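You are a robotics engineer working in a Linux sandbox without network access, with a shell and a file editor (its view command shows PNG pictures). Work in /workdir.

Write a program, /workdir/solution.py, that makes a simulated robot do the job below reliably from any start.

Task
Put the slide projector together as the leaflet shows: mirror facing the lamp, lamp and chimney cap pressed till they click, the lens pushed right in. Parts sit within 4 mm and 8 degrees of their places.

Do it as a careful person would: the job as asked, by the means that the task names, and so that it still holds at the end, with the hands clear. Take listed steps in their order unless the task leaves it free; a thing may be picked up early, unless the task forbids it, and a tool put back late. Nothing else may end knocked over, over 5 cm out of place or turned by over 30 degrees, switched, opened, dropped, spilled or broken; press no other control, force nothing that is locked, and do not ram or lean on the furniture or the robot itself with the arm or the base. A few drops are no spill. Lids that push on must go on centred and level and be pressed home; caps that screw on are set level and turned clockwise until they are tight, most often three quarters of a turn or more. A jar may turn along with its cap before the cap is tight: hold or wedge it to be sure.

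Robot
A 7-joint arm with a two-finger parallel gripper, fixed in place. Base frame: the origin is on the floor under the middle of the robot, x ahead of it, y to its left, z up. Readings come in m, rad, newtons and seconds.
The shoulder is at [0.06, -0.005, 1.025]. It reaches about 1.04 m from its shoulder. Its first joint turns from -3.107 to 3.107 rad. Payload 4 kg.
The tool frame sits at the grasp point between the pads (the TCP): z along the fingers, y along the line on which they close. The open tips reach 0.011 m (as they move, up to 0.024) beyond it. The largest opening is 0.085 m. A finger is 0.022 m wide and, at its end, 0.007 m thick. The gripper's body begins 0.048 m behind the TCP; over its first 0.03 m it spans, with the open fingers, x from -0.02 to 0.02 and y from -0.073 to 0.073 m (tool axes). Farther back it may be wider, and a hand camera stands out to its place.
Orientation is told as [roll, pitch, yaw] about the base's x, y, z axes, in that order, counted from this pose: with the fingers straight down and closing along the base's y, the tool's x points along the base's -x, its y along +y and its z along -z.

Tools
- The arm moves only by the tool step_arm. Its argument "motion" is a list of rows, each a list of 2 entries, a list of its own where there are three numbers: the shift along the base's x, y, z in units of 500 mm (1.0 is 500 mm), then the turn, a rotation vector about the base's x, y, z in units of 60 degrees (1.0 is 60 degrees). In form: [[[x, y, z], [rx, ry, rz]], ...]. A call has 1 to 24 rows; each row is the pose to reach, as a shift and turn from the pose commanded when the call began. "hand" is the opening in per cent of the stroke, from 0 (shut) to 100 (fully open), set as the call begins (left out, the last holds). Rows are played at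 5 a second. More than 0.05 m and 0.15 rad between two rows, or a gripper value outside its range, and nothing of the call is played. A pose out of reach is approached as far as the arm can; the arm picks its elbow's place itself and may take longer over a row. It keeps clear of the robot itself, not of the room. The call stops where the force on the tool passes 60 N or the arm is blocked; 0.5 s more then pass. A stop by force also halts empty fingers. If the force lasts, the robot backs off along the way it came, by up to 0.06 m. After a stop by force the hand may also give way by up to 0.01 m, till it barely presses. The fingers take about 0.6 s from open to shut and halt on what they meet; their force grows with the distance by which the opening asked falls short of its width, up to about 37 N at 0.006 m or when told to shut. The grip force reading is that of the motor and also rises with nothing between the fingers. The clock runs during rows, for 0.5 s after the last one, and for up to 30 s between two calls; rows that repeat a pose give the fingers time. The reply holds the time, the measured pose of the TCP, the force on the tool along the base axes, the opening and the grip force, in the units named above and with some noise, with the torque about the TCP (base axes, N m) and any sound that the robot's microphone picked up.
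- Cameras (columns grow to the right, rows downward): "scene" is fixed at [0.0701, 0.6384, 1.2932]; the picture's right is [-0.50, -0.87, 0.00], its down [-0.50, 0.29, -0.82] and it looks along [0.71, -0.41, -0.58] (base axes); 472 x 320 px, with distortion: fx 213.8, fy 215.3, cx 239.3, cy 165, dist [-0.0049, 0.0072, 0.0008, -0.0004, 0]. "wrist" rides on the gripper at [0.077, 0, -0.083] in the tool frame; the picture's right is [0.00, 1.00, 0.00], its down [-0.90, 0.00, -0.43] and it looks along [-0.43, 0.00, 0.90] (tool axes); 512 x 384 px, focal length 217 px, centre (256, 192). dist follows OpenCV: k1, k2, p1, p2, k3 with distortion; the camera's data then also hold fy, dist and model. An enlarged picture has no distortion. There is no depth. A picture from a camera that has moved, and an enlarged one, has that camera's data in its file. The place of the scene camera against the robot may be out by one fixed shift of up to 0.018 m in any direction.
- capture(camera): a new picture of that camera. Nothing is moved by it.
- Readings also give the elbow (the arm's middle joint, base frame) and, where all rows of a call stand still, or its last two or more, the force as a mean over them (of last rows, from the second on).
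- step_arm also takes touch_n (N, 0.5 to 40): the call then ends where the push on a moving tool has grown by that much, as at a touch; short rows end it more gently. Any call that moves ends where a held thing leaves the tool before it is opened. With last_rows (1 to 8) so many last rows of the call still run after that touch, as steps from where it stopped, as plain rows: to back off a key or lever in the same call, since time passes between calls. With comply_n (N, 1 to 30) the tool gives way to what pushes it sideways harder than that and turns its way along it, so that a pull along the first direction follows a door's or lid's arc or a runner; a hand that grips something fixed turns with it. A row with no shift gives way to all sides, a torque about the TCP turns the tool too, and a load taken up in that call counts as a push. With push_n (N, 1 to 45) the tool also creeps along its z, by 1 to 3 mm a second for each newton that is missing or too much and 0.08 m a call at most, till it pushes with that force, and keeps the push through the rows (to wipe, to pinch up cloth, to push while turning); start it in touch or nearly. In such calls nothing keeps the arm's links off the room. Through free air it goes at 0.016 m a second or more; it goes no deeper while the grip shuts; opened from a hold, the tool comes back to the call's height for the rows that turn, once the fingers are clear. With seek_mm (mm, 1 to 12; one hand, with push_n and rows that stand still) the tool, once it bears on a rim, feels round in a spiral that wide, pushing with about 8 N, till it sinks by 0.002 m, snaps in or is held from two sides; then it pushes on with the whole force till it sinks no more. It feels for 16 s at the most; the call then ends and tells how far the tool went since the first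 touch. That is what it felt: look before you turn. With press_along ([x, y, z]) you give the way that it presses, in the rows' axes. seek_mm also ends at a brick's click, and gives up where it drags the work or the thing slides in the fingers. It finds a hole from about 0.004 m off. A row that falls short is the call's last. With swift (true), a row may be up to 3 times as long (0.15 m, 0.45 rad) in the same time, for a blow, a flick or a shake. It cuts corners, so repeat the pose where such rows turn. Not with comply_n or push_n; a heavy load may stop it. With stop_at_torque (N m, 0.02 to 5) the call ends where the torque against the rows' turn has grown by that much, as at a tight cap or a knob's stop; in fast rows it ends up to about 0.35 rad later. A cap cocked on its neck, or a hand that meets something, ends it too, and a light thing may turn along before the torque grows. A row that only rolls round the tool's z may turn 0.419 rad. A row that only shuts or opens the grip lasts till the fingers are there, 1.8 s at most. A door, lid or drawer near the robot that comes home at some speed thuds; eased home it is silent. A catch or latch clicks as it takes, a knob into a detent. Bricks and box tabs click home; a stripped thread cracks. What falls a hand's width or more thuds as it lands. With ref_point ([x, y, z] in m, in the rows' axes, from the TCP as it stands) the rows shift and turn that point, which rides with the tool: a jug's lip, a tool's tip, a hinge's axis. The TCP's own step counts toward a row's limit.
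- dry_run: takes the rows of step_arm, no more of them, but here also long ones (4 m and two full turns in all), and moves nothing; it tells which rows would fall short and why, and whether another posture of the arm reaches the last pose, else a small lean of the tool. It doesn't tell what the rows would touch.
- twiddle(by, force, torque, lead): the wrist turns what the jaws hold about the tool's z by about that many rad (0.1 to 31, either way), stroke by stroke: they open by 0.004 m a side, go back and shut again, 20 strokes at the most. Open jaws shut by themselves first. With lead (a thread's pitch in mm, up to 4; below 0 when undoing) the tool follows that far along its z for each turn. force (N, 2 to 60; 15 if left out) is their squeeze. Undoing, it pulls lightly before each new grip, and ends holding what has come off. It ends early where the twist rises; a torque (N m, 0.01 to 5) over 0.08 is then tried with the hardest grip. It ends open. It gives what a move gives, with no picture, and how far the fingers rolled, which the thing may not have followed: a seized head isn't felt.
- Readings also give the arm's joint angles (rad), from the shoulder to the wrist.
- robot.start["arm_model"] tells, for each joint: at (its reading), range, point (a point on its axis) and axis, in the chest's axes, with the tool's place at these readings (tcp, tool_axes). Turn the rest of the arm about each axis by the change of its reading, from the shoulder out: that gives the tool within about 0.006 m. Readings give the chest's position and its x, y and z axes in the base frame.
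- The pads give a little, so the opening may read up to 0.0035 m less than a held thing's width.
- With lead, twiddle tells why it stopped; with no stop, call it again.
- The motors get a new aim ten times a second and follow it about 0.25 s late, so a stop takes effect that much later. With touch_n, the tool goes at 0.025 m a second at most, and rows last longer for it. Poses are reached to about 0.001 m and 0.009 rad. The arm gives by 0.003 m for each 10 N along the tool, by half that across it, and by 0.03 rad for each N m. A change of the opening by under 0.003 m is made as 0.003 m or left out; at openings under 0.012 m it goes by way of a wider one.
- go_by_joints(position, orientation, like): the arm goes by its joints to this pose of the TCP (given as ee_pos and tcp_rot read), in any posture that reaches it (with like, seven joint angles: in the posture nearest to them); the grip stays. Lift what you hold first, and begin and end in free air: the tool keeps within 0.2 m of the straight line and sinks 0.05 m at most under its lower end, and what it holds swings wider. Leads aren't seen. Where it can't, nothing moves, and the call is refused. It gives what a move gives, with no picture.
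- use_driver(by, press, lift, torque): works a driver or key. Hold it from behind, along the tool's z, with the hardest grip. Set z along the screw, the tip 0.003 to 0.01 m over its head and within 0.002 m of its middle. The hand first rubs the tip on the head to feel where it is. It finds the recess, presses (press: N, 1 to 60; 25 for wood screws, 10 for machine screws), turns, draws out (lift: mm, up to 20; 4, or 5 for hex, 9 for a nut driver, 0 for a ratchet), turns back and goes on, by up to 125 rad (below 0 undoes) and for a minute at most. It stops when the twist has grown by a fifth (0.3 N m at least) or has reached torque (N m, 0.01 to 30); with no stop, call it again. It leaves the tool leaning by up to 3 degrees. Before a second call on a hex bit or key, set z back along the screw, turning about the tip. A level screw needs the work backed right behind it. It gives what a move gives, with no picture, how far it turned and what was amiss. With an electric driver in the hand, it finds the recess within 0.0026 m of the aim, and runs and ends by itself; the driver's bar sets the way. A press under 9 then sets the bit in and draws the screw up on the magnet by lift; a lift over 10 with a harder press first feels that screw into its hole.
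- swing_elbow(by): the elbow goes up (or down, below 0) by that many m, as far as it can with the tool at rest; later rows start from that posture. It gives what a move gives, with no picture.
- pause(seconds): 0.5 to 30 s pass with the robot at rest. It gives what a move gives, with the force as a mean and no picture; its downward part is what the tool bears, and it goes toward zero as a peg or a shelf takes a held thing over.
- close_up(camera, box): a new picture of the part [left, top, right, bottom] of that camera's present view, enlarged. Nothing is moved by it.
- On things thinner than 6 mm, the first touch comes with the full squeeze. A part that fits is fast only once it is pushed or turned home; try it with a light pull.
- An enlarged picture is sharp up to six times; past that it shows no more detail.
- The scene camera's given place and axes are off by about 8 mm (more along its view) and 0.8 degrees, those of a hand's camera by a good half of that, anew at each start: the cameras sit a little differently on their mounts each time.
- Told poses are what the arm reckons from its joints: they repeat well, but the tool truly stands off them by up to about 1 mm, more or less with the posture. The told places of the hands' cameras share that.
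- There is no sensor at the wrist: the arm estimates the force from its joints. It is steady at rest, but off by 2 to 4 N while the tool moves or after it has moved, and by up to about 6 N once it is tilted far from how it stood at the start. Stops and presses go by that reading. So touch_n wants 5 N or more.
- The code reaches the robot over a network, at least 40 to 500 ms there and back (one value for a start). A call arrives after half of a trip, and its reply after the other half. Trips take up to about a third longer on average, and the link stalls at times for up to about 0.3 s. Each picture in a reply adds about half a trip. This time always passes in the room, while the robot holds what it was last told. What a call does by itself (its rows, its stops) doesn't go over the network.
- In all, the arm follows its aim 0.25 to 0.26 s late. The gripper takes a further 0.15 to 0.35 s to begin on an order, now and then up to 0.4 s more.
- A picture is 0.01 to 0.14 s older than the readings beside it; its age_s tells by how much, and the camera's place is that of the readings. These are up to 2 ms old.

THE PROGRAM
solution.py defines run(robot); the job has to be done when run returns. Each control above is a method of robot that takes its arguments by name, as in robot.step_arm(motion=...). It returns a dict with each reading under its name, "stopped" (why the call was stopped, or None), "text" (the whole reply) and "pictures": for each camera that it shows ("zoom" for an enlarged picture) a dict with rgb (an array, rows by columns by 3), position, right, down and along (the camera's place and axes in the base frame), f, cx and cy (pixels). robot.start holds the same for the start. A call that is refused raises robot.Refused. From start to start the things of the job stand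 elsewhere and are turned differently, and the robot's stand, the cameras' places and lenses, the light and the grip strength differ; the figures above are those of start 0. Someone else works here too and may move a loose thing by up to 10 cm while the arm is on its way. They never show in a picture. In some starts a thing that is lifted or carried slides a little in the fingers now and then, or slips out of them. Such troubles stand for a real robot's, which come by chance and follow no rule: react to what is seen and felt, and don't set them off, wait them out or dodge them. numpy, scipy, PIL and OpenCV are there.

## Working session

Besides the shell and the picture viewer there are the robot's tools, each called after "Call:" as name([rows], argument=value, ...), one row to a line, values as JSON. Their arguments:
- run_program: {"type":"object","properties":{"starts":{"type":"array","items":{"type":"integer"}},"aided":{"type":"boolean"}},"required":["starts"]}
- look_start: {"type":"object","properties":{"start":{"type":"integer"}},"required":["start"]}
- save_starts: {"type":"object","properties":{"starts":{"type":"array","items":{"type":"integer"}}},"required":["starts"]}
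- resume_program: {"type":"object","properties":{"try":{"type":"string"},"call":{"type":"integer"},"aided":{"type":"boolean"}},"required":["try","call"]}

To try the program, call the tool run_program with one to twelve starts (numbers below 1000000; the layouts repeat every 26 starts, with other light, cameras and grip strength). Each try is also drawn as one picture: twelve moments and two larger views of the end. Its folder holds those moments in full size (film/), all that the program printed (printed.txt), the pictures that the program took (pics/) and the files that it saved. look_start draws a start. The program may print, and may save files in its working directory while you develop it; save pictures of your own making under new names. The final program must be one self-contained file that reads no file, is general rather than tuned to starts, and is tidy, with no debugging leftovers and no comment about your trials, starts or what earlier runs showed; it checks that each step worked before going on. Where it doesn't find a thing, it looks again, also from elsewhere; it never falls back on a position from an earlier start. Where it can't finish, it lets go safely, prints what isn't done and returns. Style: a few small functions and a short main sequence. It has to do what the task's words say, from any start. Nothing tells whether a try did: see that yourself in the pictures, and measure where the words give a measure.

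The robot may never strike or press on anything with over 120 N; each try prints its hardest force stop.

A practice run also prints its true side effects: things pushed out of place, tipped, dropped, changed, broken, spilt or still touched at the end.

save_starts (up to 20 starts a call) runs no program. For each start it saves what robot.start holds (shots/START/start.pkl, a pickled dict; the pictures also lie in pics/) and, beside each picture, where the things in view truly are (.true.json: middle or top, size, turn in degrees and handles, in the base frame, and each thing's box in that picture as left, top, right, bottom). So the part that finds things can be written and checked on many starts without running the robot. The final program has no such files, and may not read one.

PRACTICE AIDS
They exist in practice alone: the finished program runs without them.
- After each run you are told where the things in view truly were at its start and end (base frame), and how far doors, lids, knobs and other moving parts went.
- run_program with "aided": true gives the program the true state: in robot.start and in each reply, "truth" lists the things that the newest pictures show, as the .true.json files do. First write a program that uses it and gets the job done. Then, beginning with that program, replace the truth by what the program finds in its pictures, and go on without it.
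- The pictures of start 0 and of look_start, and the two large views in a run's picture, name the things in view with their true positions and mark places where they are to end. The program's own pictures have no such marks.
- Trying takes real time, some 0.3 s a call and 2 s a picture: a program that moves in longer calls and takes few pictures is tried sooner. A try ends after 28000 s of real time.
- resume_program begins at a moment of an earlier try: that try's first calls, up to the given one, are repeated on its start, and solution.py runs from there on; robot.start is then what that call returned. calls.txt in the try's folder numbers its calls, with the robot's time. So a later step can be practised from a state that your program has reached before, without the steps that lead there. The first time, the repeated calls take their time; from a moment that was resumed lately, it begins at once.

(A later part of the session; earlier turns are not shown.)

```bash
cd /workdir && ls && wc -l src/*.py && cat mk.sh && cat src/f_scene.py
```

```text
__pycache__
a.png
a.txt
ag.py
aim.py
be.py
cl.py
cm.py
col.py
col2.py
cr.py
cs.npy
cs.py
data.py
dbg.py
dbg1.py
dl.sh
dm.py
drop.py
drop2.py
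drop3.py
drop4.py
e1.py
e10.py
e11.py
e12.py
e13.py
e14.py
e15.py
e16.py
e17.py
e18.py
e19.py
e2.py
e20.py
e21.py
e22.py
e23.py
e24.py
e25.py
e26.py
e27.py
e28.py
e29.py
e3.py
e30.py
e31.py
e32.py
e4.py
e5.py
e6.py
e7.py
e8.py
e9.py
ed.py
fr.py
gm.py
grip0.py
hs.py
hx.py
ih.py
ih0.pkl
ih1.pkl
jp.py
kin.py
le.py
le2.py
lg.sh
lg2.sh
lib.py
lib0.py
lib1.py
m1.png
m14.png
m2.png
m32.png
mb.png
mc.png
mc.py
meas.py
meas2.py
meas3.py
meas4.py
meas5.py
meas6.py
meas7.py
meas8.py
meas9.py
mh.png
mk.sh
ml.png
mo.png
mont.py
mount13.pkl
ms.png
o1.txt
o2.txt
ortho.py
p1.txt
p2.txt
pa.txt
pb.txt
pf.py
pics
pt.py
pt2.py
pt3.py
runs
sc148.pkl
shots
sk.py
sl.py
solution.py
sq.py
sq2.py
sq3.py
src
ss.py
start0
sv.py
t1.py
t10.py
t19.py
t2.py
t20.py
t21.py
t22.py
t3.py
t30.pkl
t30.py
t31.py
t32.py
t33.py
t34.py
t35.py
t3b.py
t4.py
t5.py
t6.py
t7.py
t8.py
t9.py
tab.py
tab2.py
tab3.py
v0.pkl
v1.pkl
vis0.py
vt.py
wd.py
wf.py
z1.py
z2.py
z3.py
z4.py
zz.py
  217 src/a_geom.py
   78 src/b_models.py
  308 src/c_vision.py
  141 src/d_arm.py
  187 src/e_kit.py
  240 src/f_scene.py
  150 src/g_plan.py
  451 src/h_steps.py
 1772 total
cat src/[a-h]_*.py "$@" > solution.py; python3 -m py_compile solution.py


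# ---------------------------------------------------------------- knowing where things are

CELL = 7.0
GRID = np.stack(np.meshgrid(np.arange(200, 1300, CELL), np.arange(-900, 900, CELL), TABLE, indexing="ij"), -1)[:, :, 0]
ON_TABLE, LOOSE = spread((4, 4, 0.1), (0.05, 0.05, 4)), spread(4, 8)


def resting(shape, turn):
    """The shape's pose when it lies turned like this on the floor, its middle over the origin."""
    middle, lowest = apply(turn, shape.middle), apply(turn, shape.corners)[:, 2].min(initial=0)
    return pose((-middle[0], -middle[1], -lowest)) @ turn


def levelled(shape, T):
    """The nearest pose in which the shape rests on the table."""
    up = max([*T[:3, :3].T, *-T[:3, :3].T], key=lambda axis: axis[2])
    turn = pose(turn=np.cross(up, Z)) @ pose(turn=T[:3, :3])
    return pose((*apply(T, shape.middle)[:2], TABLE)) @ resting(shape, turn)


def steady(shape, rest):
    """Whether the shape is unlikely to topple from this pose on the floor."""
    size = np.ptp(apply(rest, shape.corners), axis=0)
    return shape is CAP or size[2] < 1.15 * size[:2].min()


def distance(points, bodies):
    """How far the points are from the nearest of the bodies."""
    return np.min([np.full(len(points), np.inf), *[shape.distance(apply(inv(T), points)) for shape, T in bodies]], 0)


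def nearness(thing, points):
    """How likely a thing is to turn up at these points, from 1 down."""
    if thing.place is None:
        return 1
    return np.interp(norm((points - thing.middle)[..., :2], axis=-1) - thing.scope, (0, 470), (1, 0.4))


def in_sight(views, shape, T, share=0.7):
    """Whether this share of the shape would show in one of the views."""
    return max(view.clear[view.pixels(apply(T, shape.cloud))].mean() for view in views) > share


class Scene:
    """Everything on the table, as last seen."""

    def __init__(self):
        self.fixtures, self.parts = kit()
        self.base, self.leaflet = self.fixtures[:2]
        self.table = SimpleNamespace(pose=np.eye(4))
        self.top, self.groups = None, {}
        for part in self.parts:
            if part.packing:
                part.holder, part.place = part.packing.holder, part.packing.place

    @property
    def things(self):
        return self.fixtures + self.parts

    def standing(self, *but):
        """The bodies that stand on the table or in each other, but for these and what they hold."""
        return [thing.body for thing in self.things
                if thing.carriers[-1] is self.table and not any(other in thing.carriers[:-1] for other in but)]

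    def group(self, thing):
        """The thing's shape together with all that it holds."""
        def within(rider):
            return np.eye(4) if rider is thing else within(rider.holder) @ rider.place

        bodies = [(rider.shape, within(rider)) for rider in self.things if thing in rider.carriers[:-1]]
        key = tuple((shape, T.tobytes()) for shape, T in bodies)
        if thing not in self.groups or self.groups[thing][0] != key:
            self.groups[thing] = key, joined(bodies) if bodies[1:] else thing.shape
        return self.groups[thing][1]

    def map_table(self, views):
        """Notes which points of GRID lie on the table."""
        bare = cv2.erode(np.uint8(likeness(views, BARE, GRID) > 0.6), np.ones((5, 5), np.uint8))
        outlines = cv2.findContours(bare, cv2.RETR_EXTERNAL, cv2.CHAIN_APPROX_SIMPLE)[0]
        if not outlines:
            raise Trouble("the table is not in sight")
        top = cv2.fillConvexPoly(0 * bare, cv2.convexHull(max(outlines, key=cv2.contourArea)), 1)
        self.top = cv2.erode(top, np.ones((3, 3), np.uint8))

    def free_spots(self, part):
        """Two points of the table, near at hand, with room round them for the part."""
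        room = norm((part.shape.high - part.shape.low)[:2]) / 2
        inland = cv2.distanceTransform(np.pad(self.top, 1), cv2.DIST_L2, 3)[1:-1, 1:-1] * CELL
        spots = GRID[inland > room + 25]
        gaps = distance(spots + 10 * Z, self.standing(part))
        worth = np.minimum(gaps - room, 70) - 0.3 * abs(norm((spots - SHOULDER)[:, :2], axis=1) - 500)
        spots = spots[np.argsort(-worth)]
        return spots[0], spots[np.argmax(norm(spots - spots[0], axis=1) > 120)]

    def backdrop(self, view, thing):
        """The view for seeking a thing among the things that are known, on the table alone if it is a part."""
        lost = [part.body for part in self.parts if part.lost and part.shape.size < thing.shape.size]
        solids = solids_of(self.standing(thing) + lost)
        if self.leaflet.holder and thing is not self.leaflet:
            solids.append(placed(self.leaflet.pose, LEAFLET_ROOM))
        view = view.against(solids, {solid.colour for solid in self.group(thing).solids})
        if thing.home:
            cells = np.float32((view.ground() - GRID[0, 0]) / CELL)
            view.clear &= cv2.remap(self.top, cells[..., 1], cells[..., 0], cv2.INTER_NEAREST)
        return view

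    def on_table(self, views, thing, turns):
        """Poses of a thing, turned in these ways, wherever the table is free and not seen to be bare."""
        shape, guesses = thing.shape, []
        every = 1 + int(shape.size // 150)
        spots = GRID[::every, ::every][self.top[::every, ::every] > 0]
        for rest in (resting(shape, turn) for turn in turns):
            middles = spots + apply(rest, shape.middle)
            bare = np.min([likeness(views, BARE, middles + 12 * side) for side in (0, X, Y)], 0)
            free = (bare < 0.5) & (distance(middles, self.standing(thing)) > 0) & (nearness(thing, middles) > 0.45)
            shifts = np.zeros((free.sum(), 4, 4))
            shifts[:, :3, 3] = spots[free]
            guesses += [turned(Z, yaw) @ rest + shifts for yaw in ROUND]
        return np.concatenate(guesses)

    def tumbled(self, views, part):
        """Poses of a part in any attitude, wherever its colour shows near the place at which it was lost."""
        skin, count = probes(part.shape)[0], 30000
        colour = np.bincount(skin[:, 12].astype(int)).argmax()
        points = RANDOM.uniform((-140, -140, TABLE), (140, 140, TABLE + 130), (100000, 3)) + part.middle * (1, 1, 0)
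        points = points[np.argsort(-likeness(views, colour, points, 1))[:600]]
        points = points[np.argsort(distance(points, self.standing(part)) < 0, kind="stable")[:150]]
        poses = np.repeat(np.eye(4)[None], count, 0)
        poses[:, :3, :3] = Rotation.random(count, RANDOM).as_matrix()
        marks = RANDOM.choice(skin[skin[:, 12] == colour, :3], count)
        poses[:, :3, 3] = RANDOM.choice(points, count) - np.einsum("nij,nj->ni", poses[:, :3, :3], marks)
        return poses

    def sightings(self, views, thing):
        """Fits of a thing wherever it may be, each with its holder and whether it lies level there."""
        shape, others = self.group(thing), self.standing(thing)
        if thing.holder:
            seen = fit(views, shape, thing.pose, ON_TABLE if thing.level else LOOSE, others)
            yield seen, self.table, thing.level
            if merit(views, shape, seen) > 0.28 or not thing.level or not in_sight(views, *thing.body):
                return
        turns = ([pose(turn=thing.pose[:3, :3])] if thing.holder else ANY_SIDE if thing.fallen
                 else LYING if thing.shape is LAMP else UPRIGHT)
        level = list(search(views, shape, self.on_table(views, thing, turns), ON_TABLE, others))
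        yield from ((seen, self.table, True) for seen in level)
        if thing.fallen:
            for seat in thing.packing, thing.home:
                if seat and seat.holder.carriers[-1] and (seat is thing.packing or seat.holder.in_place):
                    yield fit(views, shape, seat.pose, spread(0.7, 0.7), others), seat.holder, True
            yield from ((seen, self.table, False) for seen in self.leanings(views, thing, level))

    def leanings(self, views, part, level):
        """Fits of a fallen part that need not lie level, in the end round the best of these and the level ones."""
        shape, others = self.group(part), self.standing(part)
        found = [fit(views, shape, part.pose, LOOSE, others)]
        for seen in search(views, shape, self.tumbled(views, part), LOOSE, others):
            found += [fit(views, shape, T, LOOSE / 4, others, 1) for T in flips(shape, seen.pose)]
        best = max(level + found, key=lambda seen: merit(views, shape, seen))
        near = np.concatenate([scatter(T, 2.5 * LOOSE, 4000) for T in flips(shape, best.pose)])
        return [*found, *search(views, shape, near, LOOSE / 2, others)]

    def borne(self, thing, T):
        """How likely a thing is to rest at this pose, neither in the air nor in the table, from 1 down."""
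        sunk = TABLE - apply(T, thing.shape.corners)[:, 2].min()
        return np.interp(max(sunk, clearance([(thing.shape, T)], self.standing(thing))), (4, 12), (1, 0.3))

    def find(self, views, thing):
        """Seeks a thing where it was or, if it does not show well there, anywhere; tells whether it was found."""
        views, shape = [self.backdrop(view, thing) for view in views], self.group(thing)

        def worth(seen, holder, level):
            odds = 1.3 if holder is not self.table else 1 if level else 0.85 * self.borne(thing, seen.pose)
            return merit(views, shape, seen) * odds * nearness(thing, apply(seen.pose, shape.middle))

        best = max(self.sightings(views, thing), key=lambda sighting: worth(*sighting), default=None)
        if not best or worth(*best) < 0.13:
            return False
        (T, *_), holder, thing.level = best
        flat = levelled(shape, T)
        if not thing.level and norm(apply(T, shape.corners) - apply(flat, shape.corners), axis=1).max() < 3.5:
            T, thing.level = flat, True
        thing.settle(T, holder)
        if thing.home and thing.home.holder.carriers[-1] and thing.at_home:
            thing.settle(T, thing.home.holder)
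        return True

    def check(self, views):
        """Gives up the places of the things that the views no longer show there."""
        for thing in self.things:
            if thing.holder is self.table:
                gone = not self.find(views, thing) and in_sight(views, *thing.body)
            else:
                gone = thing.carriers[-1] is self.table and self.missing(views, thing)
            if gone:
                thing.lose()

    def missing(self, views, part):
        """Whether a part should show plainly in its holder, and does not."""
        views = [view for view in views if self.visibility(view, part) > 15]
        fits = (fit([view], part.shape, part.pose, spread(1, 0.7), self.others(part), 1) for view in views)
        return max((seen.agreement for seen in fits), default=1) < 0.22

    def others(self, thing):
        """The bodies that may hide the thing and what it holds."""
        return [other.body for other in self.things if other.carriers[-1] and thing not in other.carriers[:-1]]

    def visibility(self, view, thing):
        return visibility(view, self.group(thing), thing.pose, self.others(thing))

    def follow(self, views, thing, guesses, freedom, least):
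        """Corrects the place of a thing from close views, if they show enough of it."""
        views = [view for view in views if self.visibility(view, thing) > 5]
        if views:
            fits = [fit(views, self.group(thing), T, freedom, self.others(thing), 3, (1, 3, 6)) for T in guesses]
            seen = max(fits, key=lambda one: one.support - 0.35 * one.count + 0.05 * one.count * (one is fits[0]))
            shifted = norm(apply(seen.pose, thing.shape.middle) - thing.middle) > 8
            if seen.agreement < (2 * least if shifted else least):
                raise thing.astray("is not where it was")
            thing.settle(seen.pose)
            if thing.holder is self.table and seen is not fits[0]:
                raise Trouble(f"the {thing.name} lies the other way round")

    def track(self, view, thing):
        """Corrects the place of a thing, and of what it stands in."""
        root = thing.carriers[-2]
        guesses = flips(root.shape, root.pose) if root.pose[2, 2] < 0.9 else [root.pose]
        freedom = spread((1.2, 1.2, 0.02), (0.02, 0.02, 160 / root.shape.size)) if root.level else LOOSE / 4
        self.follow([view], root, guesses, freedom, 0.2)
        if thing is not root:
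            guess, tilt = (thing.nearest_home.pose, 0.15) if thing.seated else (thing.pose, 0.5)
            self.follow([view], thing, [guess], spread((0.4, 0.4, 0.1), (tilt, 0.5, 0.5), guess), 0.1)

    def watch(self, view):
        """Makes sure that the things in plain sight still stand where they did."""
        for thing in self.things:
            if (thing.holder is self.table and thing is not self.leaflet
                    and in_sight([view], *thing.body, 0.4) and self.visibility(view, thing) > 20):
                self.track(view, thing)
```

```bash
cd /workdir && cat src/a_geom.py src/b_models.py
```

```text
"""Assembles the slide projector, guided by the wrist camera.

Lengths are in mm, angles in rad, and poses are 4 x 4 matrices in the robot's base frame.
"""
from collections import namedtuple
from contextlib import suppress
from copy import copy
from dataclasses import dataclass, replace
from functools import lru_cache
from itertools import product
from types import SimpleNamespace

import cv2
import numpy as np
from numpy.linalg import inv, norm
from scipy.ndimage import map_coordinates
from scipy.spatial import ConvexHull
from scipy.spatial.transform import Rotation

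X, Y, Z = np.eye(3)
DEG = np.pi / 180
RANDOM = np.random.default_rng(0)


class Trouble(Exception):
    """A step did not go as it should."""


# ---------------------------------------------------------------- geometry

def pose(shift=(0, 0, 0), turn=(0, 0, 0)):
    """The pose with this shift and this rotation (a rotation vector or a matrix)."""
    T = np.eye(4)
    T[:3, 3] = shift
    T[:3, :3] = Rotation.from_rotvec(turn).as_matrix() if np.ndim(turn) == 1 else turn
    return T


def turned(axis, degrees):
    return pose(turn=axis * degrees * DEG)


def apply(T, points):
    return np.asarray(points) @ T[:3, :3].T + T[:3, 3]


def apply_all(poses, points):
    return np.asarray(points) @ poses[:, :3, :3].transpose(0, 2, 1) + poses[:, None, :3, 3]


def nudge(T, change):
    """T, shifted by change[:3] and turned about its own origin by change[3:]."""
    return pose(T[:3, 3] + change[:3], Rotation.from_rotvec(change[3:]).as_matrix() @ T[:3, :3])


def change(A, B):
    """The nudge that takes A to B."""
    return np.r_[B[:3, 3] - A[:3, 3], Rotation.from_matrix(B[:3, :3] @ A[:3, :3].T).as_rotvec()]


def spread(shift, degrees, frame=np.eye(4), lever=np.zeros(3)):
    """How far a pose may be out, along and about a frame's axes, as columns of nudges.

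    The lever leads from the point about which it turns to its origin.
    """
    sizes, R = np.r_[np.broadcast_to(shift, 3), np.broadcast_to(degrees, 3) * DEG], frame[:3, :3]
    return np.block([[R, np.cross(R.T, lever).T], [0 * R, R]]) * sizes


def scatter(T, freedom, count):
    """T and so many poses round it."""
    nudges = np.vstack([np.zeros(6), RANDOM.normal(size=(count, 6)) @ freedom.T])
    poses = np.repeat(T[None], count + 1, 0)
    poses[:, :3, 3] += nudges[:, :3]
    poses[:, :3, :3] = Rotation.from_rotvec(nudges[:, 3:]).as_matrix() @ T[:3, :3]
    return poses


def unit(v):
    return v / np.maximum(norm(v, axis=-1, keepdims=True), 1e-9)


def span(size, middle=0):
    return middle - size / 2, middle + size / 2


# The ranges of log(red / green), log(blue / green) and log(green), relative to the table top.
COLOURS = np.array([
    ((-0.05, 0.08), (-0.25, 0.12), (-0.5, 0.5)),
    ((-0.24, -0.08), (0.12, 0.45), (-1.4, -0.25)),
    ((-0.05, 0.2), (-0.1, 0.45), (-4, -0.9)),
    ((-0.08, 0.08), (0.16, 0.4), (-0.45, 1)),
    ((-0.08, 0.08), (0.12, 0.4), (-0.8, 1)),
    ((0.05, 0.6), (-1.5, -0.25), (-1.4, 0.5)),
    ((-1.5, -0.24), (-0.5, 0.1), (-1.5, 0.3)),
    ((0.45, 3), (-0.4, 0.5), (-2.5, 0)),
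    ((0.11, 0.35), (-0.3, 0.15), (-1, 0.2)),
    ((-9, 9), (-9, 9), (-9, 9))])
BARE, SLATE, BLACK, WHITE, STEEL, GOLD, GREEN, RED, WOOD, ANY = range(len(COLOURS))

# A convex solid. Each row of its edges holds a point, the edge's direction there, the normals
# of the two faces that meet in it, and its kind: a box's edge, a rim, or a round side's contour.
Solid = namedtuple("Solid", "colour corners planes edges")
EDGE, RIM, CONTOUR = range(3)


def edge_rows(points, along, normal_a, normal_b, kind):
    vectors = np.broadcast_arrays(points, along, normal_a, normal_b)
    return np.column_stack([*vectors, np.full(len(points), kind)])


def line(a, b, normal_a, normal_b, kind=RIM):
    a, b = np.array([a, b], float)
    length = norm(b - a)
    steps = np.linspace(0.8, length - 0.8, max(5, int(length / 2.5)))[:, None]
    return edge_rows(a + steps * unit(b - a), unit(b - a), normal_a, normal_b, kind)


def circle(count, phase=0):
    angles = (np.arange(count) + phase) * 2 * np.pi / count
    return np.column_stack([np.cos(angles), np.sin(angles), np.zeros(count)])


def box(colour, *limits):
    limits, axes, edges = np.sort(np.array(limits, float)), np.eye(3), []
    for k, a, b in product(range(3), (0, 1), (0, 1)):
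        i, j = (k + 1) % 3, (k + 2) % 3
        ends = limits[i, a] * axes[i] + limits[j, b] * axes[j] + np.outer(limits[k], axes[k])
        edges.append(line(*ends, (2 * a - 1) * axes[i], (2 * b - 1) * axes[j], EDGE))
    planes = np.column_stack([np.vstack([axes, -axes]), np.r_[-limits[:, 1], limits[:, 0]]])
    return Solid(colour, np.array(list(product(*limits))), planes, np.vstack(edges))


def lathe(colour, *profile, x=0):
    """The solid that a profile of (radius, z) sweeps round an upright axis at this x."""
    profile, out = np.array(profile, float), circle(48)
    slopes = unit(np.diff(profile, axis=0))
    normals = np.vstack([(0, -1), slopes[:, ::-1] * (1, -1), (0, 1)])

    def swept(v, ring=out):
        return v[0] * ring + v[1] * Z

    edges = [edge_rows(x * X + swept(p), np.cross(Z, out), swept(a), swept(b), RIM if a @ b < 0.64 else CONTOUR)
             for p, a, b in zip(profile, normals, normals[1:])]
    planes = [(0, 0, -1, profile[0, 1]), (0, 0, 1, -profile[-1, 1])]
    for p, q, slope, normal in zip(profile, profile[1:], slopes, normals[1:]):
        sides = [swept(normal, circle(48, phase)) for phase in (-0.5, 0.5)]
        for point in np.linspace(p, q, 2 * max(1, int(norm(q - p) / 2)) + 1)[1::2]:
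            edges.append(edge_rows(x * X + swept(point), swept(slope), *sides, CONTOUR))
        facing, touching = swept(normal, circle(12)), x * X + swept(p, 0.966 * circle(12))
        planes.extend(np.column_stack([facing, -np.sum(facing * touching, 1)]))
    corners = np.vstack([x * X + swept(p) for p in profile])
    return Solid(colour, corners, np.array(planes), np.vstack(edges))


def slot(x, y, z):
    """The rim of an oblong opening in a top face."""
    corners = [(x[0], y[0], z), (x[1], y[0], z), (x[1], y[1], z), (x[0], y[1], z)]
    return np.vstack([line(corners[i - 1], corners[i], Z, Z) for i in range(4)])


def bore(middle, radius, normal):
    """The rim of a round opening."""
    out = circle(48)[:, :2] @ [np.roll(normal, 1), np.cross(normal, np.roll(normal, 1))]
    return edge_rows(middle + radius * out, np.cross(normal, out), normal, normal, RIM)


def placed_edges(T, edges):
    vectors = (edges[:, 3:12].reshape(-1, 3) @ T[:3, :3].T).reshape(-1, 9)
    return np.column_stack([apply(T, edges[:, :3]), vectors, edges[:, 12]])


def placed(T, solid):
    return Solid(solid.colour, apply(T, solid.corners), solid.planes @ inv(T), placed_edges(T, solid.edges))


class Shape:
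    """A body made of convex solids, with the edges that a camera can see on it."""

    def __init__(self, *solids, rims=()):
        self.solids, self.rims = solids, list(rims)
        self.corners = np.vstack([solid.corners for solid in solids])
        self.low, self.high = self.corners.min(0), self.corners.max(0)
        self.middle, self.size = (self.low + self.high) / 2, norm(self.high - self.low)
        edges = np.vstack([solid.edges for solid in solids] + list(rims))
        points, a, b, kind = edges[:, :3], edges[:, 6:9], edges[:, 9:12], edges[:, 12]
        bare = np.min([self.distance(points + 0.2 * d) for d in (a + b, a - b, b - a)], 0) > 0
        self.edges = edges[bare | (kind != EDGE)]
        self.colours = np.array([solid.colour for solid in solids])[self.distances(self.edges[:, :3]).argmin(0)]
        self.cloud = self.edges[np.unique(self.edges[:, :3] // 6, axis=0, return_index=True)[1], :3]

    def distances(self, points):
        """How far the points lie outside each solid (below 0: inside)."""
        return np.array([(points @ solid.planes[:, :3].T + solid.planes[:, 3]).max(1) for solid in self.solids])

    def distance(self, points):
        return self.distances(points).min(0)

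    def hides(self, eye, points):
        """Which of the points the body hides from the eye."""
        hidden, sight = np.zeros(len(points), bool), self.middle - eye
        near = norm(np.cross(unit(points - eye), sight), axis=1) < self.size / 2
        for solid in self.solids if near.any() else ():
            rate = (points - eye) @ solid.planes[:, :3].T + 1e-9
            crossing = -(solid.planes @ np.append(eye, 1) + 0.1) / rate
            enters = np.where(rate < 0, crossing, 0).max(1, initial=0)
            hidden |= enters < np.where(rate > 0, crossing, 1).min(1, initial=1)
        return hidden


def solids_of(bodies):
    """The solids of several bodies, each a shape and its pose."""
    return [placed(T, solid) for shape, T in bodies for solid in shape.solids]


def joined(bodies):
    return Shape(*solids_of(bodies), rims=[placed_edges(T, rim) for shape, T in bodies for rim in shape.rims])


# ---------------------------------------------------------------- the kit and the gripper

TABLE = 740.0
DECK = 23.2  # the top of the projector's base


def plate(colour, sides=(-1, 1)):
    """A frame with a round glass that shows on these sides."""
    return Shape(box(colour, span(7.7), span(49.3), (0, 70.3)),
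                 rims=[bore((side * 3.85, 0, 45.9), 20.1, side * X) for side in sides])


MIRROR, CONDENSER, FILTER = plate(BLACK, [1]), plate(GOLD), plate(GREEN)
BASE = Shape(
    box(SLATE, span(250), span(103.8), (2, DECK)),
    box(SLATE, (85.4, 124.7), span(51.2), (DECK, 83)),
    *[box(STEEL, (-112, 39), span(5.7, y), (DECK, 29)) for y in (-33.7, 33.7)],
    rims=[*[slot(span(8.9, x), span(50.9), DECK) for x in (-100, -30, -2, 26)],
          slot(span(13.1, 66), span(51.2), DECK), bore((-66, 0, DECK), 11.3, Z),
          bore((85.4, 0, 53.3), 16.7, -X), bore((124.7, 0, 53.3), 16.9, X)])
HOOD = Shape(box(SLATE, span(158.3), span(79.7), (0, 69.3)),
             lathe(SLATE, (20.1, 69.3), (20.1, 89.4), x=-29.6),
             rims=[bore((-29.6, 0, 89.4), 17, Z), bore((79.2, 0, 29.8), 19.8, X)])
CARRIER = Shape(box(RED, span(11.9), span(50, 31), (0, 16)),
                box(RED, span(11.9), span(125.2), (16, 28.6)),
                *[box(RED, span(11.9), y, (28.6, 57.4)) for y in ((-62.6, -50.1), span(24), (50.1, 62.6))])
LAMP = Shape(lathe(STEEL, (9.5, 0), (11, 1.5), (11, 20)),
             lathe(WHITE, (11.3, 20), (12.5, 23), (12.5, 60)),
             lathe(BLACK, (12.5, 60), (11.8, 65.5), (4.9, 71)))
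CAP = Shape(lathe(BLACK, (16, 0), (16, 7.5)), lathe(BLACK, (23.9, 7.5), (23.9, 18.4), (16, 23)))
LENS = Shape(lathe(STEEL, (14.2, 0), (16, 2), (16, 38.2)), lathe(BLACK, (19.7, 38.2), (19.7, 57.3)))
SLIDE = Shape(box(WHITE, span(3), span(50.2), (0, 50)))
OPTICS_BLOCK = Shape(box(WOOD, span(199.2), span(79.7), (0, 19.6)), rims=[bore((77.8, 0, 19.6), 11.4, Z)])
SLIDE_BLOCK = Shape(box(WOOD, span(199.9), span(110.1), (0, 19.4)))
LEAFLET = Shape(placed(turned(Y, 26.5), box(WHITE, (0, 3), span(421), (0, 297))))
LEAFLET_ROOM = placed(turned(Y, 26.5), box(ANY, (-8, 12), span(450), (-5, 310)))

DOWN = pose(turn=np.diag([-1.0, 1.0, -1.0]))  # the tool with its fingers straight down
FULL_OPENING = 85.3


def tip_depth(opening):
    """How far the fingertips reach beyond the TCP."""
    return np.sqrt(57.5 ** 2 - (opening / 2 - 5.7) ** 2) - 33


def pad_marks():
    """The pale sides of the two open pads, by which the camera finds its place on the hand."""
    tip, half = tip_depth(FULL_OPENING), FULL_OPENING / 2
    sides = [box(ANY, (10.9, 11), (k * (half + 1.45), k * (half + 6.6)), (tip - 36.9, tip - 3)) for k in (-1, 1)]
    return Shape(*sides, rims=[line((-10.8, y, tip - 36), (-10.8, y, tip - 3), X, X) for y in (-half, half)])


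@lru_cache(maxsize=None)
def gripper(opening):
    """The fingers and the palm, in the tool frame."""
    tip, half = tip_depth(opening), opening / 2
    fingers = [(11, 0, 7, 0, 37.5), (11, 7, 13, 7, 38), (13.5, 2, 20, 38, 45), (13.5, 2, 33, 45, 60)]
    solids = [box(BLACK, span(2 * x), (side * (half + y0), side * (half + y1)), (tip - z0, tip - z1))
              for x, y0, y1, z0, z1 in fingers for side in (-1, 1)]
    splay = np.arcsin((half - 5.7) / 57.5)
    bars = [(12.7, -78, splay, box(BLACK, span(39), span(14), (0, 64))),
            (half + 26, tip - 50, splay - 0.58, box(BLACK, span(27), span(13), (0, -45)))]
    links = [placed(pose((0, side * y, z), -side * angle * X), bar) for y, z, angle, bar in bars for side in (-1, 1)]
    return Shape(*solids, *links, box(BLACK, span(39), span(150), (-48, -90)))


@lru_cache(maxsize=None)
def hand(opening):
    """The gripper, and the wrist and the camera with room to spare, in the tool frame."""
    return Shape(*gripper(opening).solids,
                 lathe(BLACK, (53, -370), (51, -125), (46, -84)),
                 box(BLACK, (-62, -37), span(44), (-72, -140)),
                 box(BLACK, (40, 75), span(30), (-100, -135)),
                 box(BLACK, (40, 96), span(100), (-128, -200)),
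                 placed(pose((77, 0, -83)) @ turned(Y, -25.5), box(BLACK, span(40), span(40), (3, -44))))
```

```bash
cd /workdir && cat src/c_vision.py src/d_arm.py
```

```text
# ---------------------------------------------------------------- seeing

def picture_pose(picture):
    axes = np.column_stack([picture[key] for key in ("right", "down", "along")])
    return pose(np.array(picture["position"]) * 1000, Rotation.from_matrix(axes).as_matrix())


def plainness(slope):
    """How surely a change of brightness per pixel is an edge, from 0 to 1."""
    return np.clip((slope - 0.012) / 0.04, 0, 1)


class Camera:
    """The wrist camera: its told and its true place on the tool, and how it shows the table."""

    def __init__(self, picture, tool):
        self.told = self.mount = inv(tool) @ picture_pose(picture)
        self.table_rgb = None

    def balance(self, pictures):
        """Takes the table top's colour from pictures in which it fills much of the view."""
        rgb = np.vstack([picture["rgb"].reshape(-1, 3) for picture in pictures]) + 8.0
        self.table_rgb = np.median(rgb[(rgb[:, 2] < 0.78 * rgb[:, 1]) & (rgb[:, 1] > 60)], 0)


class View:
    """One picture of the wrist camera."""

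    def __init__(self, camera, picture):
        self.camera, self.tool = camera, picture_pose(picture) @ inv(camera.told)
        self.focus, self.centre = picture["f"], np.array([picture["cx"], picture["cy"]])
        self.image = cv2.GaussianBlur(np.float32((picture["rgb"] + 8.0) / camera.table_rgb), (0, 0), 0.7)
        self.size = np.array(self.image.shape[1::-1])
        self.clear = np.pad(np.ones(self.size[::-1] - 8, np.uint8), 4)
        self.colours, self.grain = self.colour_map(), self.edge_map()

    def colour_map(self):
        """For each of COLOURS, how well each pixel fits it."""
        red, green, blue = np.log(self.image).transpose(2, 0, 1)
        seen = np.dstack([red - green, blue - green, green])
        outside = [(seen - seen.clip(*np.transpose(r))) / (0.03, 0.05, 0.15) for r in COLOURS]
        fits = np.exp(-np.sum(np.square(outside), -1), dtype=np.float32)
        fits[SLATE:ANY] *= 1 - fits[BARE]
        return fits

    def edge_map(self):
        """For each pixel, a vector as long as its edge is plain, at twice the angle of its normal."""
        down, right = np.gradient(np.sqrt(self.image), axis=(0, 1))
        doubled = np.sum((right + 1j * down) ** 2, -1)
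        doubled *= plainness(abs(doubled) ** 0.5) / (abs(doubled) + 1e-9)
        return np.dstack([doubled.real, doubled.imag])

    def cover(self, solids):
        """The pixels on and just round these solids."""
        covered = np.zeros_like(self.clear)
        for solid in solids:
            cv2.fillConvexPoly(covered, cv2.convexHull(np.int32(self.project(solid.corners).clip(-5000, 5000))), 1)
        return cv2.dilate(covered, np.ones((5, 5), np.uint8))

    def without(self, solids):
        """The same view with these solids blanked out."""
        view = copy(self)
        view.clear = self.clear & (1 - self.cover(solids))
        return view

    def against(self, solids, colours):
        """The same view for seeking these colours: solids that have them are blanked out, others count as bare."""
        alike = {ANY, *colours, *((WHITE, STEEL) if {WHITE, STEEL} & colours else ())}
        view = self.without([solid for solid in solids if solid.colour in alike])
        view.colours = self.colours.copy()
        view.colours[BARE] = np.where(self.cover(solids), 1 - self.colours[list(colours)].max(0), self.colours[BARE])
        return view

    def ground(self):
        """The points of the table's plane that the pixels show."""
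        eye, axes = self.pose[:3, 3], self.pose[:3, :3]
        spots = np.dstack(np.meshgrid(*map(np.arange, self.size))) - self.centre
        rays = spots @ axes[:, :2].T + self.focus * axes[:, 2]
        return eye + rays * (TABLE - eye[2]) / np.minimum(rays[..., 2:], -1)

    def seen_from(self, tool):
        """The same view, as if it had been taken with the tool at this pose."""
        view = copy(self)
        view.tool = tool
        return view

    @property
    def pose(self):
        return self.tool @ self.camera.mount

    def project(self, points):
        local = apply(inv(self.pose), points)
        return self.centre + self.focus * local[..., :2] / np.maximum(local[..., 2:], 5)

    def pixels(self, points):
        """The rows and columns at which the points lie."""
        spots = self.project(points).clip(0, self.size - 1).astype(int)
        return spots[..., 1], spots[..., 0]

    def scale(self, points):
        """Pixels per mm at about the points' distance."""
        return self.focus / max(apply(inv(self.pose), points)[:, 2].mean(), 50)


def likeness(views, colour, points, doubt=0.01):
    """How much the points have this colour, in the views that show them."""
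    clear = np.array([view.clear[view.pixels(points)] for view in views])
    alike = np.array([view.colours[colour][view.pixels(points)] for view in views])
    return np.sum(clear * alike, 0) / (clear.sum(0) + doubt)


@lru_cache(maxsize=16)
def probes(shape):
    """Points on the shape's skin and points just outside its edges, as edge rows with a colour."""
    skin, halo = [], []
    for solid in shape.solids:
        middle, size = solid.corners.mean(0), np.ptp(solid.corners, axis=0)
        count = int(np.sqrt(size @ np.roll(size, 1)))
        rays = RANDOM.dirichlet(np.full(len(solid.corners), 2 / len(solid.corners)), count) @ solid.corners - middle
        rate = rays @ solid.planes[:, :3].T / -(solid.planes @ np.append(middle, 1))
        normals = solid.planes[rate.argmax(1), :3]
        skin.append(edge_rows(middle + rays / rate.max(1)[:, None], normals, normals, normals, solid.colour))
        edges = solid.edges[RANDOM.choice(len(solid.edges), count * (1 + 3 * (len(solid.corners) > 8)))]
        outside = edges[:, :3] + 7 * unit(edges[:, 6:9] + edges[:, 9:12])
        halo.append(np.column_stack([outside, edges[:, 3:12], np.full(len(edges), BARE)]))
    skin, halo, hull = np.vstack(skin), np.vstack(halo), ConvexHull(shape.corners).equations
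    outside = (halo[:, :3] @ hull[:, :3].T + hull[:, 3]).max(1) > 4
    return skin[shape.distance(skin[:, :3] + skin[:, 6:9]) > 0], halo[outside]


def resemblance(views, shape, poses, every=1):
    """For each pose, how well the pictures show the shape's colours there and the table round it."""
    skin, halo = (rows[::every] for rows in probes(shape))
    rows, is_skin = np.vstack([skin, halo]), np.arange(len(skin) + len(halo)) < len(skin)
    points = apply_all(poses, rows[:, :3])
    seen, alike = np.zeros((2, len(poses), len(rows)))
    for view in views:
        eye = np.einsum("nij,ni->nj", poses[:, :3, :3], view.pose[:3, 3] - poses[:, :3, 3])
        a, b = (unit(eye - shape.middle) @ rows[:, k:k + 3].T for k in (6, 9))
        pixels = view.pixels(points)
        weight = np.where(is_skin, a.clip(0), a * b < 0) * view.clear[pixels]
        seen += weight
        alike += weight * view.colours[(rows[:, 12].astype(int), *pixels)]
    inner, outer = (alike[:, k].sum(1) / (seen[:, k].sum(1) + 0.04 * k.sum()) for k in (is_skin, ~is_skin))
    return inner * (0.1 + 0.9 * outer)


def visible_edges(view, shape, T, others):
    """The shape's edge points in sight, in the base frame, their normals in the picture and their colours."""
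    edges, eye = shape.edges, view.pose[:3, 3]
    sight = unit(apply(inv(T), eye) - edges[:, :3])
    a, b = np.sum(sight * edges[:, 6:9], 1), np.sum(sight * edges[:, 9:12], 1)
    seen = np.flatnonzero(np.where(edges[:, 12] == CONTOUR, a * b < 0, np.maximum(a, b) > 0.15))
    seen = seen[view.clear[view.pixels(apply(T, edges[seen, :3]))] > 0]
    for body, B in [(shape, T), *others]:
        seen = seen[~body.hides(apply(inv(B), eye), apply(inv(B) @ T, edges[seen, :3]))]
    points = apply(T, edges[seen, :3])
    along = view.project(apply(T, edges[seen, :3] + 0.1 * edges[seen, 3:6])) - view.project(points)
    return points, unit(along)[:, ::-1] * (1, -1), shape.colours[seen]


def visibility(view, shape, T, others):
    """How many edge points in sight fix the shape's place, in the direction in which they are fewest."""
    across = visible_edges(view, shape, T, others)[1]
    return np.linalg.eigvalsh(across.T @ across)[0]


def alignment(views, shape, poses, others, blur):
    """For each of these neighbouring poses, how well the shape's edges lie on the pictures'."""
    score = np.zeros(len(poses))
    for view in views:
        points, across, _ = visible_edges(view, shape, poses[0], others)
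        if len(points):
            every = len(points) * len(views) // 400 + 1
            grain = cv2.GaussianBlur(view.grain, (0, 0), blur * view.scale(points))
            pixels = view.pixels(apply_all(poses @ inv(poses[0]), points[::every]))
            a, b = across[::every].T
            score += every * np.einsum("npk,kp->n", grain[pixels], [a * a - b * b, 2 * a * b])
    return score


def nearest_edges(view, spots, across, colours, reach):
    """How many pixels across from each spot the picture has an edge of that colour, and how plain it is."""
    steps = np.arange(-np.ceil(reach) - 3, np.ceil(reach) + 3.5, 0.5)
    columns, rows = (spots[:, None] + steps[:, None] * across[:, None] - 0.5).transpose(2, 0, 1)
    values = np.sqrt([map_coordinates(view.image[..., k], [rows, columns], order=1, mode="nearest") for k in range(3)])
    alike = map_coordinates(view.colours, [colours[:, None] + 0 * rows, rows, columns], order=1, mode="nearest")
    alike = 0.7 + 0.3 * np.maximum(alike[:, :-10], alike[:, 10:])
    slope = norm(values[..., 5:-3] - values[..., 3:-5], axis=0)
    before, here, after, steps = slope[:, :-2], slope[:, 1:-1], slope[:, 2:], steps[5:-5]
    merit = ((here >= after) & (here > before)) * alike * np.sqrt(here) * np.exp(-(steps / reach) ** 2)
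    best = np.arange(len(spots)), merit.argmax(1)
    between = 0.25 * (before - after)[best] / np.minimum((before - 2 * here + after)[best], -1e-9)
    return steps[best[1]] + between.clip(-0.25, 0.25), (merit[best] > 0) * alike[best] * plainness(here[best])


def evidence(view, shape, T, reach, others=()):
    """Compares the shape's edges at T with the picture's, up to reach mm away.

    Gives the normal equations (6 x 7) for a nudge of T, and each edge point's agreement.
    """
    points, across, colours = visible_edges(view, shape, T, others)
    if len(points) < 4:
        return np.zeros((6, 7)), np.zeros(0)
    local, scale = apply(inv(view.pose), points), view.scale(points)
    reach = max(reach, 1.5 / scale)
    miss, plain = nearest_edges(view, view.project(points), across, colours, reach * scale)
    slope = np.column_stack([across, -np.sum(across * local[:, :2], 1) / local[:, 2]])
    slope = slope * view.focus / scale / local[:, 2:] @ view.pose[:3, :3].T
    rows = np.column_stack([slope, np.cross(points - T[:3, 3], slope), miss / scale])
    agreement = plain / (1 + (miss / scale / (0.5 * reach)) ** 2) ** 2
    return rows[:, :6].T * agreement @ rows / reach ** 2, agreement


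class Fit(namedtuple("Fit", "pose support count")):
    """A pose found for a shape, and how many of how many edge points agree with the pictures."""

    @property
    def agreement(self):
        return self.support / (self.count + 5)


def snap(views, shape, T, expected, freedom, others):
    """Moves the shape from T onto the nearest edges."""
    stiffness = inv(freedom @ freedom.T)
    for reach in (1.6, 1.2, 1, 0.8, 0.8):
        equations, agreement = zip(*[evidence(view, shape, T, reach, others) for view in views])
        total = sum(equations) + np.column_stack([stiffness, stiffness @ change(T, expected)])
        T = nudge(T, np.linalg.solve(total[:, :6], total[:, 6]))
    agreement = np.concatenate(agreement)
    return Fit(T, agreement.sum(), len(agreement))


def best_few(poses, scores, shape, count, apart):
    """The best poses, no two of which put the shape within so many mm of each other."""
    corners = apply_all(poses, list(product(*zip(shape.low, shape.high))))
    left = np.argsort(-scores)
    while len(left) and count:
        yield poses[left[0]]
        left, count = left[norm(corners[left] - corners[left[0]], axis=-1).max(1) > apart], count - 1


def fit(views, shape, expected, freedom, others=(), tries=4, widths=(1,)):
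    """The pose at which the shape's edges agree best, sought over so many times its freedom."""
    found = [snap(views, shape, expected, expected, freedom, others)]
    for width in widths:
        poses = scatter(expected, width * freedom, 1500)
        for T in best_few(poses, alignment(views, shape, poses, others, 1.2), shape, tries, 4):
            near = scatter(T, 0.3 * width * freedom, 300)
            T = near[alignment(views, shape, near, others, 0.6).argmax()]
            found.append(snap(views, shape, T, expected, width * freedom, others))

    def worth(one):
        distance = norm(inv(freedom) @ change(expected, one.pose))
        return (one.support - 0.2 * one.count) / (found[0].count + 20) - 0.06 * np.log1p(distance ** 2 / 4)

    return max(found, key=worth)


def flips(shape, T):
    """T, and the three other poses in which the shape fills the same box."""
    middle = pose(shape.middle)
    return [T] + [T @ middle @ turned(axis, 180) @ inv(middle) for axis in (X, Y, Z)]


def merit(views, shape, seen):
    """How surely the pictures show the shape where it was fitted, by its edges and its colours."""
    return seen.support / (seen.count + 25) * resemblance(views, shape, seen.pose[None])[0] ** 0.5


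def search(views, shape, guesses, freedom, others):
    """Fits of the shape near the likeliest of the guesses, first by colour, then by edges."""
    parts = np.array_split(guesses, len(guesses) // 4000 + 1)
    guesses = guesses[np.argsort(-np.concatenate([resemblance(views, shape, part, 7) for part in parts]))[:1500]]
    for T in best_few(guesses, resemblance(views, shape, guesses), shape, 8, 25):
        for size in (1, 0.8, 0.6, 0.4):
            near = scatter(T, freedom * size, 100)
            T = near[resemblance(views, shape, near).argmax()]
        yield fit(views, shape, T, freedom, others, 1)


def find_pads(view):
    """Sets the camera's place on the tool from a picture of the open pads."""
    pads = fit([view], pad_marks(), view.tool, spread(5, 0.2), tries=12)
    if pads.agreement < 0.5:
        raise Trouble("the camera does not show the pads")
    view.camera.mount = inv(pads.pose) @ view.pose


def calibrate(pad_view, views, T):
    """Refines the camera's place on the tool together with the base's pose T, which it gives."""
    camera, pads = pad_view.camera, pad_marks()
    sizes = np.r_[5, 5, 0.2, np.array([0.02, 0.02, 3]) * DEG, 5, 5, 5, np.full(3, 0.5 * DEG)]
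    for doubt in (5, 2, 1, 0.3):
        total = np.column_stack([np.diag(sizes ** -2), np.zeros(12)])
        total[2, 12] = (TABLE - T[2, 3]) * total[2, 2]
        for view, shape, at in [(pad_view, pads, pad_view.tool), *[(view, BASE, T) for view in views]]:
            seen = fit([view], shape, at, spread(doubt if shape is BASE else 0.7, doubt / 5)).pose
            weight = evidence(view, shape, seen, 0.8)[0][:, :6]
            weight = weight @ inv(np.eye(6) + spread(0.3, 0.05) ** 2 @ weight)
            by_camera = spread(1, 1 / DEG, view.tool, at[:3, 3] - view.pose[:3, 3])
            effect = np.hstack([np.eye(6) * (shape is BASE), -by_camera])
            total += effect.T @ weight @ np.column_stack([effect, change(at, seen)])
        step = np.linalg.solve(total[:, :12], total[:, 12])
        T, camera.mount = nudge(T, step[:6]), nudge(camera.mount, step[6:])
    return T


# ---------------------------------------------------------------- moving the arm

SHOULDER, UPPER_ARM, FOREARM, HAND = np.array([60, 0, 1025.0]), 420.8, 314.3, 309.5


def joints(T):
    """The elbow's and the three wrist angles for these tool poses, with the elbow up."""
    wrist = T[..., :3, 3] - HAND * T[..., :3, 2] - SHOULDER
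    bend = (norm(wrist, axis=-1) ** 2 - UPPER_ARM ** 2 - FOREARM ** 2) / (2 * UPPER_ARM * FOREARM)
    elbow = np.arccos(np.clip(bend, -1, 1))
    drop = np.arctan2(UPPER_ARM * np.sin(elbow), FOREARM + UPPER_ARM * np.cos(elbow))[..., None]
    side = unit(np.cross(Z, wrist))
    fore = np.cos(drop) * unit(wrist) + np.sin(drop) * np.cross(side, unit(wrist))
    M = np.stack([np.cross(side, fore), side, fore], -2) @ T[..., :3, :3]
    return (elbow, np.arctan2(M[..., 1, 2], M[..., 0, 2]), np.arccos(np.clip(M[..., 2, 2], -1, 1)),
            np.arctan2(M[..., 2, 1], M[..., 2, 0]))


def slack(T):
    """How far (rad) the arm stays from the limits of its reach; below 0 it is out of reach."""
    elbow, roll, pitch, spin = joints(T)
    return np.min([elbow - 0.3, 2.4 - elbow, 2.4 - abs(roll), pitch - 0.3, 1.95 - pitch, 3 - abs(spin)], 0)


def azimuth(point):
    """The direction from the shoulder to the point, in degrees."""
    return np.arctan2(point[1] - SHOULDER[1], point[0] - SHOULDER[0]) / DEG


def twist(A, B):
    """The angle between two poses, each as it is seen from the shoulder."""
    return norm(change(*(turned(Z, -azimuth(T[:3, 3])) @ T for T in (A, B)))[3:])


def facing(point, lean, yaw):
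    """The tool at this point, leant away from the robot and turned about its z, in degrees."""
    return pose(point) @ turned(Z, azimuth(point)) @ turned(Y, -lean) @ turned(Z, yaw) @ DOWN


def lean_and_yaw(T):
    """The tool's lean from straight down (a rotation vector), and its yaw before leaning."""
    axis = np.cross(-Z, T[:3, 2])
    lean = unit(axis) * np.arctan2(norm(axis), -T[2, 2])
    upright = pose(turn=-lean) @ T @ DOWN
    return lean, np.arctan2(upright[1, 0], upright[0, 0])


def glide(A, B, stride):
    """The poses that lead from A to B, turning the way round that the last joint allows."""
    (lean_a, yaw_a), (lean_b, yaw_b) = lean_and_yaw(A), lean_and_yaw(B)
    shift = B[:3, 3] - A[:3, 3]

    def poses(turn):
        count = max(norm(shift), 280 * (norm(lean_b - lean_a) + abs(turn))) / stride
        return np.array([pose(A[:3, 3] + t * shift, lean_a + t * (lean_b - lean_a))
                         @ pose(turn=(yaw_a + t * turn) * Z) @ DOWN
                         for t in np.linspace(0, 1, int(count) + 2)])

    turn = (yaw_b - yaw_a + np.pi) % (2 * np.pi) - np.pi
    spins = joints(poses(turn))[3]
    return poses(turn + spins[-1] - np.unwrap(spins)[-1])[1:]


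def path(poses, stride):
    return np.concatenate([glide(A, B, stride) for A, B in zip(poses, poses[1:])])


class Arm:
    """The robot, in mm and pose matrices."""

    def __init__(self, robot):
        self.robot, self.clicks = robot, 0
        self.note(robot.start)

    def note(self, reply, aim=None):
        """Notes a reply. The aim is kept where the tool stands on it as nearly as it can."""
        self.reply, self.width = reply, reply["grip_width"] * 1000
        self.clicks += "snap" in str(reply.get("heard"))
        turn = Rotation.from_euler("xyz", reply["tcp_rot"]).as_matrix()
        self.pose = pose(np.array(reply["ee_pos"]) * 1000, turn) @ DOWN
        limit = np.repeat([0.6, 0.005], 3)
        self.aim = self.pose if aim is None else nudge(self.pose, np.clip(change(self.pose, aim), -limit, limit))

    def play(self, poses, **options):
        """Plays one call's rows; tells whether it ran to its end."""
        rows = [change(self.aim, T) for T in poses]
        motion = [[list(row[:3] / 500), list(row[3:] / (60 * DEG))] for row in rows]
        self.note(self.robot.step_arm(motion=motion, **options), poses[-1])
        if "out of reach" in self.reply["text"]:
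            raise Trouble("a pose was out of reach")
        return not self.reply["stopped"]

    def reach(self, *goals, stride=40, **options):
        """Goes through the goals in straight lines; tells whether it got there unstopped."""
        rows = [*path([self.aim, *goals], stride), goals[-1]]
        return all(self.play(part, **options) for part in np.array_split(rows, (len(rows) + 19) // 20))

    def move(self, *goals, **options):
        if not self.reach(*goals, **options):
            raise Trouble(f"the arm stopped: {self.reply['stopped']}")

    def grip(self, opening):
        self.play([self.aim] * 2, hand=float(np.clip(opening / FULL_OPENING * 100, 0, 100)))

    def push(self, direction, force, rows=8, **options):
        self.play([self.aim] * rows, push_n=force, press_along=list(direction), **options)

    def press(self, direction, most, done):
        """Pushes harder and harder till done() or up to this force, and eases off again."""
        force = 0
        while force < most and not done():
            force = min(force + 10, most)
            self.push(direction, force)
        if force > 10:
            self.push(direction, 6, rows=5)

    def ease(self, axis):
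        """Gives way to what pushes the tool across this axis."""
        across = np.cross(axis, np.cross(self.reply["contact_force"], axis))
        if norm(across) > 5:
            self.push(-unit(across), 1)

    def swing_to(self, T):
        """Goes to a pose high over the table by the joints, into the posture with the elbow up."""
        elbow, roll, pitch, spin = map(float, joints(T))
        like = [azimuth(T[:3, 3] - HAND * T[:3, 2]) * DEG, 0.3, 0, elbow, roll, pitch, spin]
        orientation = Rotation.from_matrix((T @ DOWN)[:3, :3]).as_euler("xyz")
        self.note(self.robot.go_by_joints(position=list(T[:3, 3] / 1000), orientation=list(orientation), like=like))

    @property
    def bent_back(self):
        """Whether the wrist has bent through its straight position, which the planning does not expect."""
        return self.reply["joint angles"][5] < 0

    def raise_elbow(self):
        """Brings the elbow back up if it has sunk to one side."""
        side = unit(np.cross(Z, self.pose[:3, 3] - HAND * self.pose[:3, 2] - SHOULDER))
        if abs(side @ (np.array(self.reply["elbow"]) * 1000 - SHOULDER)) > 70:
            self.note(self.robot.swing_elbow(by=0.2), self.aim)
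```

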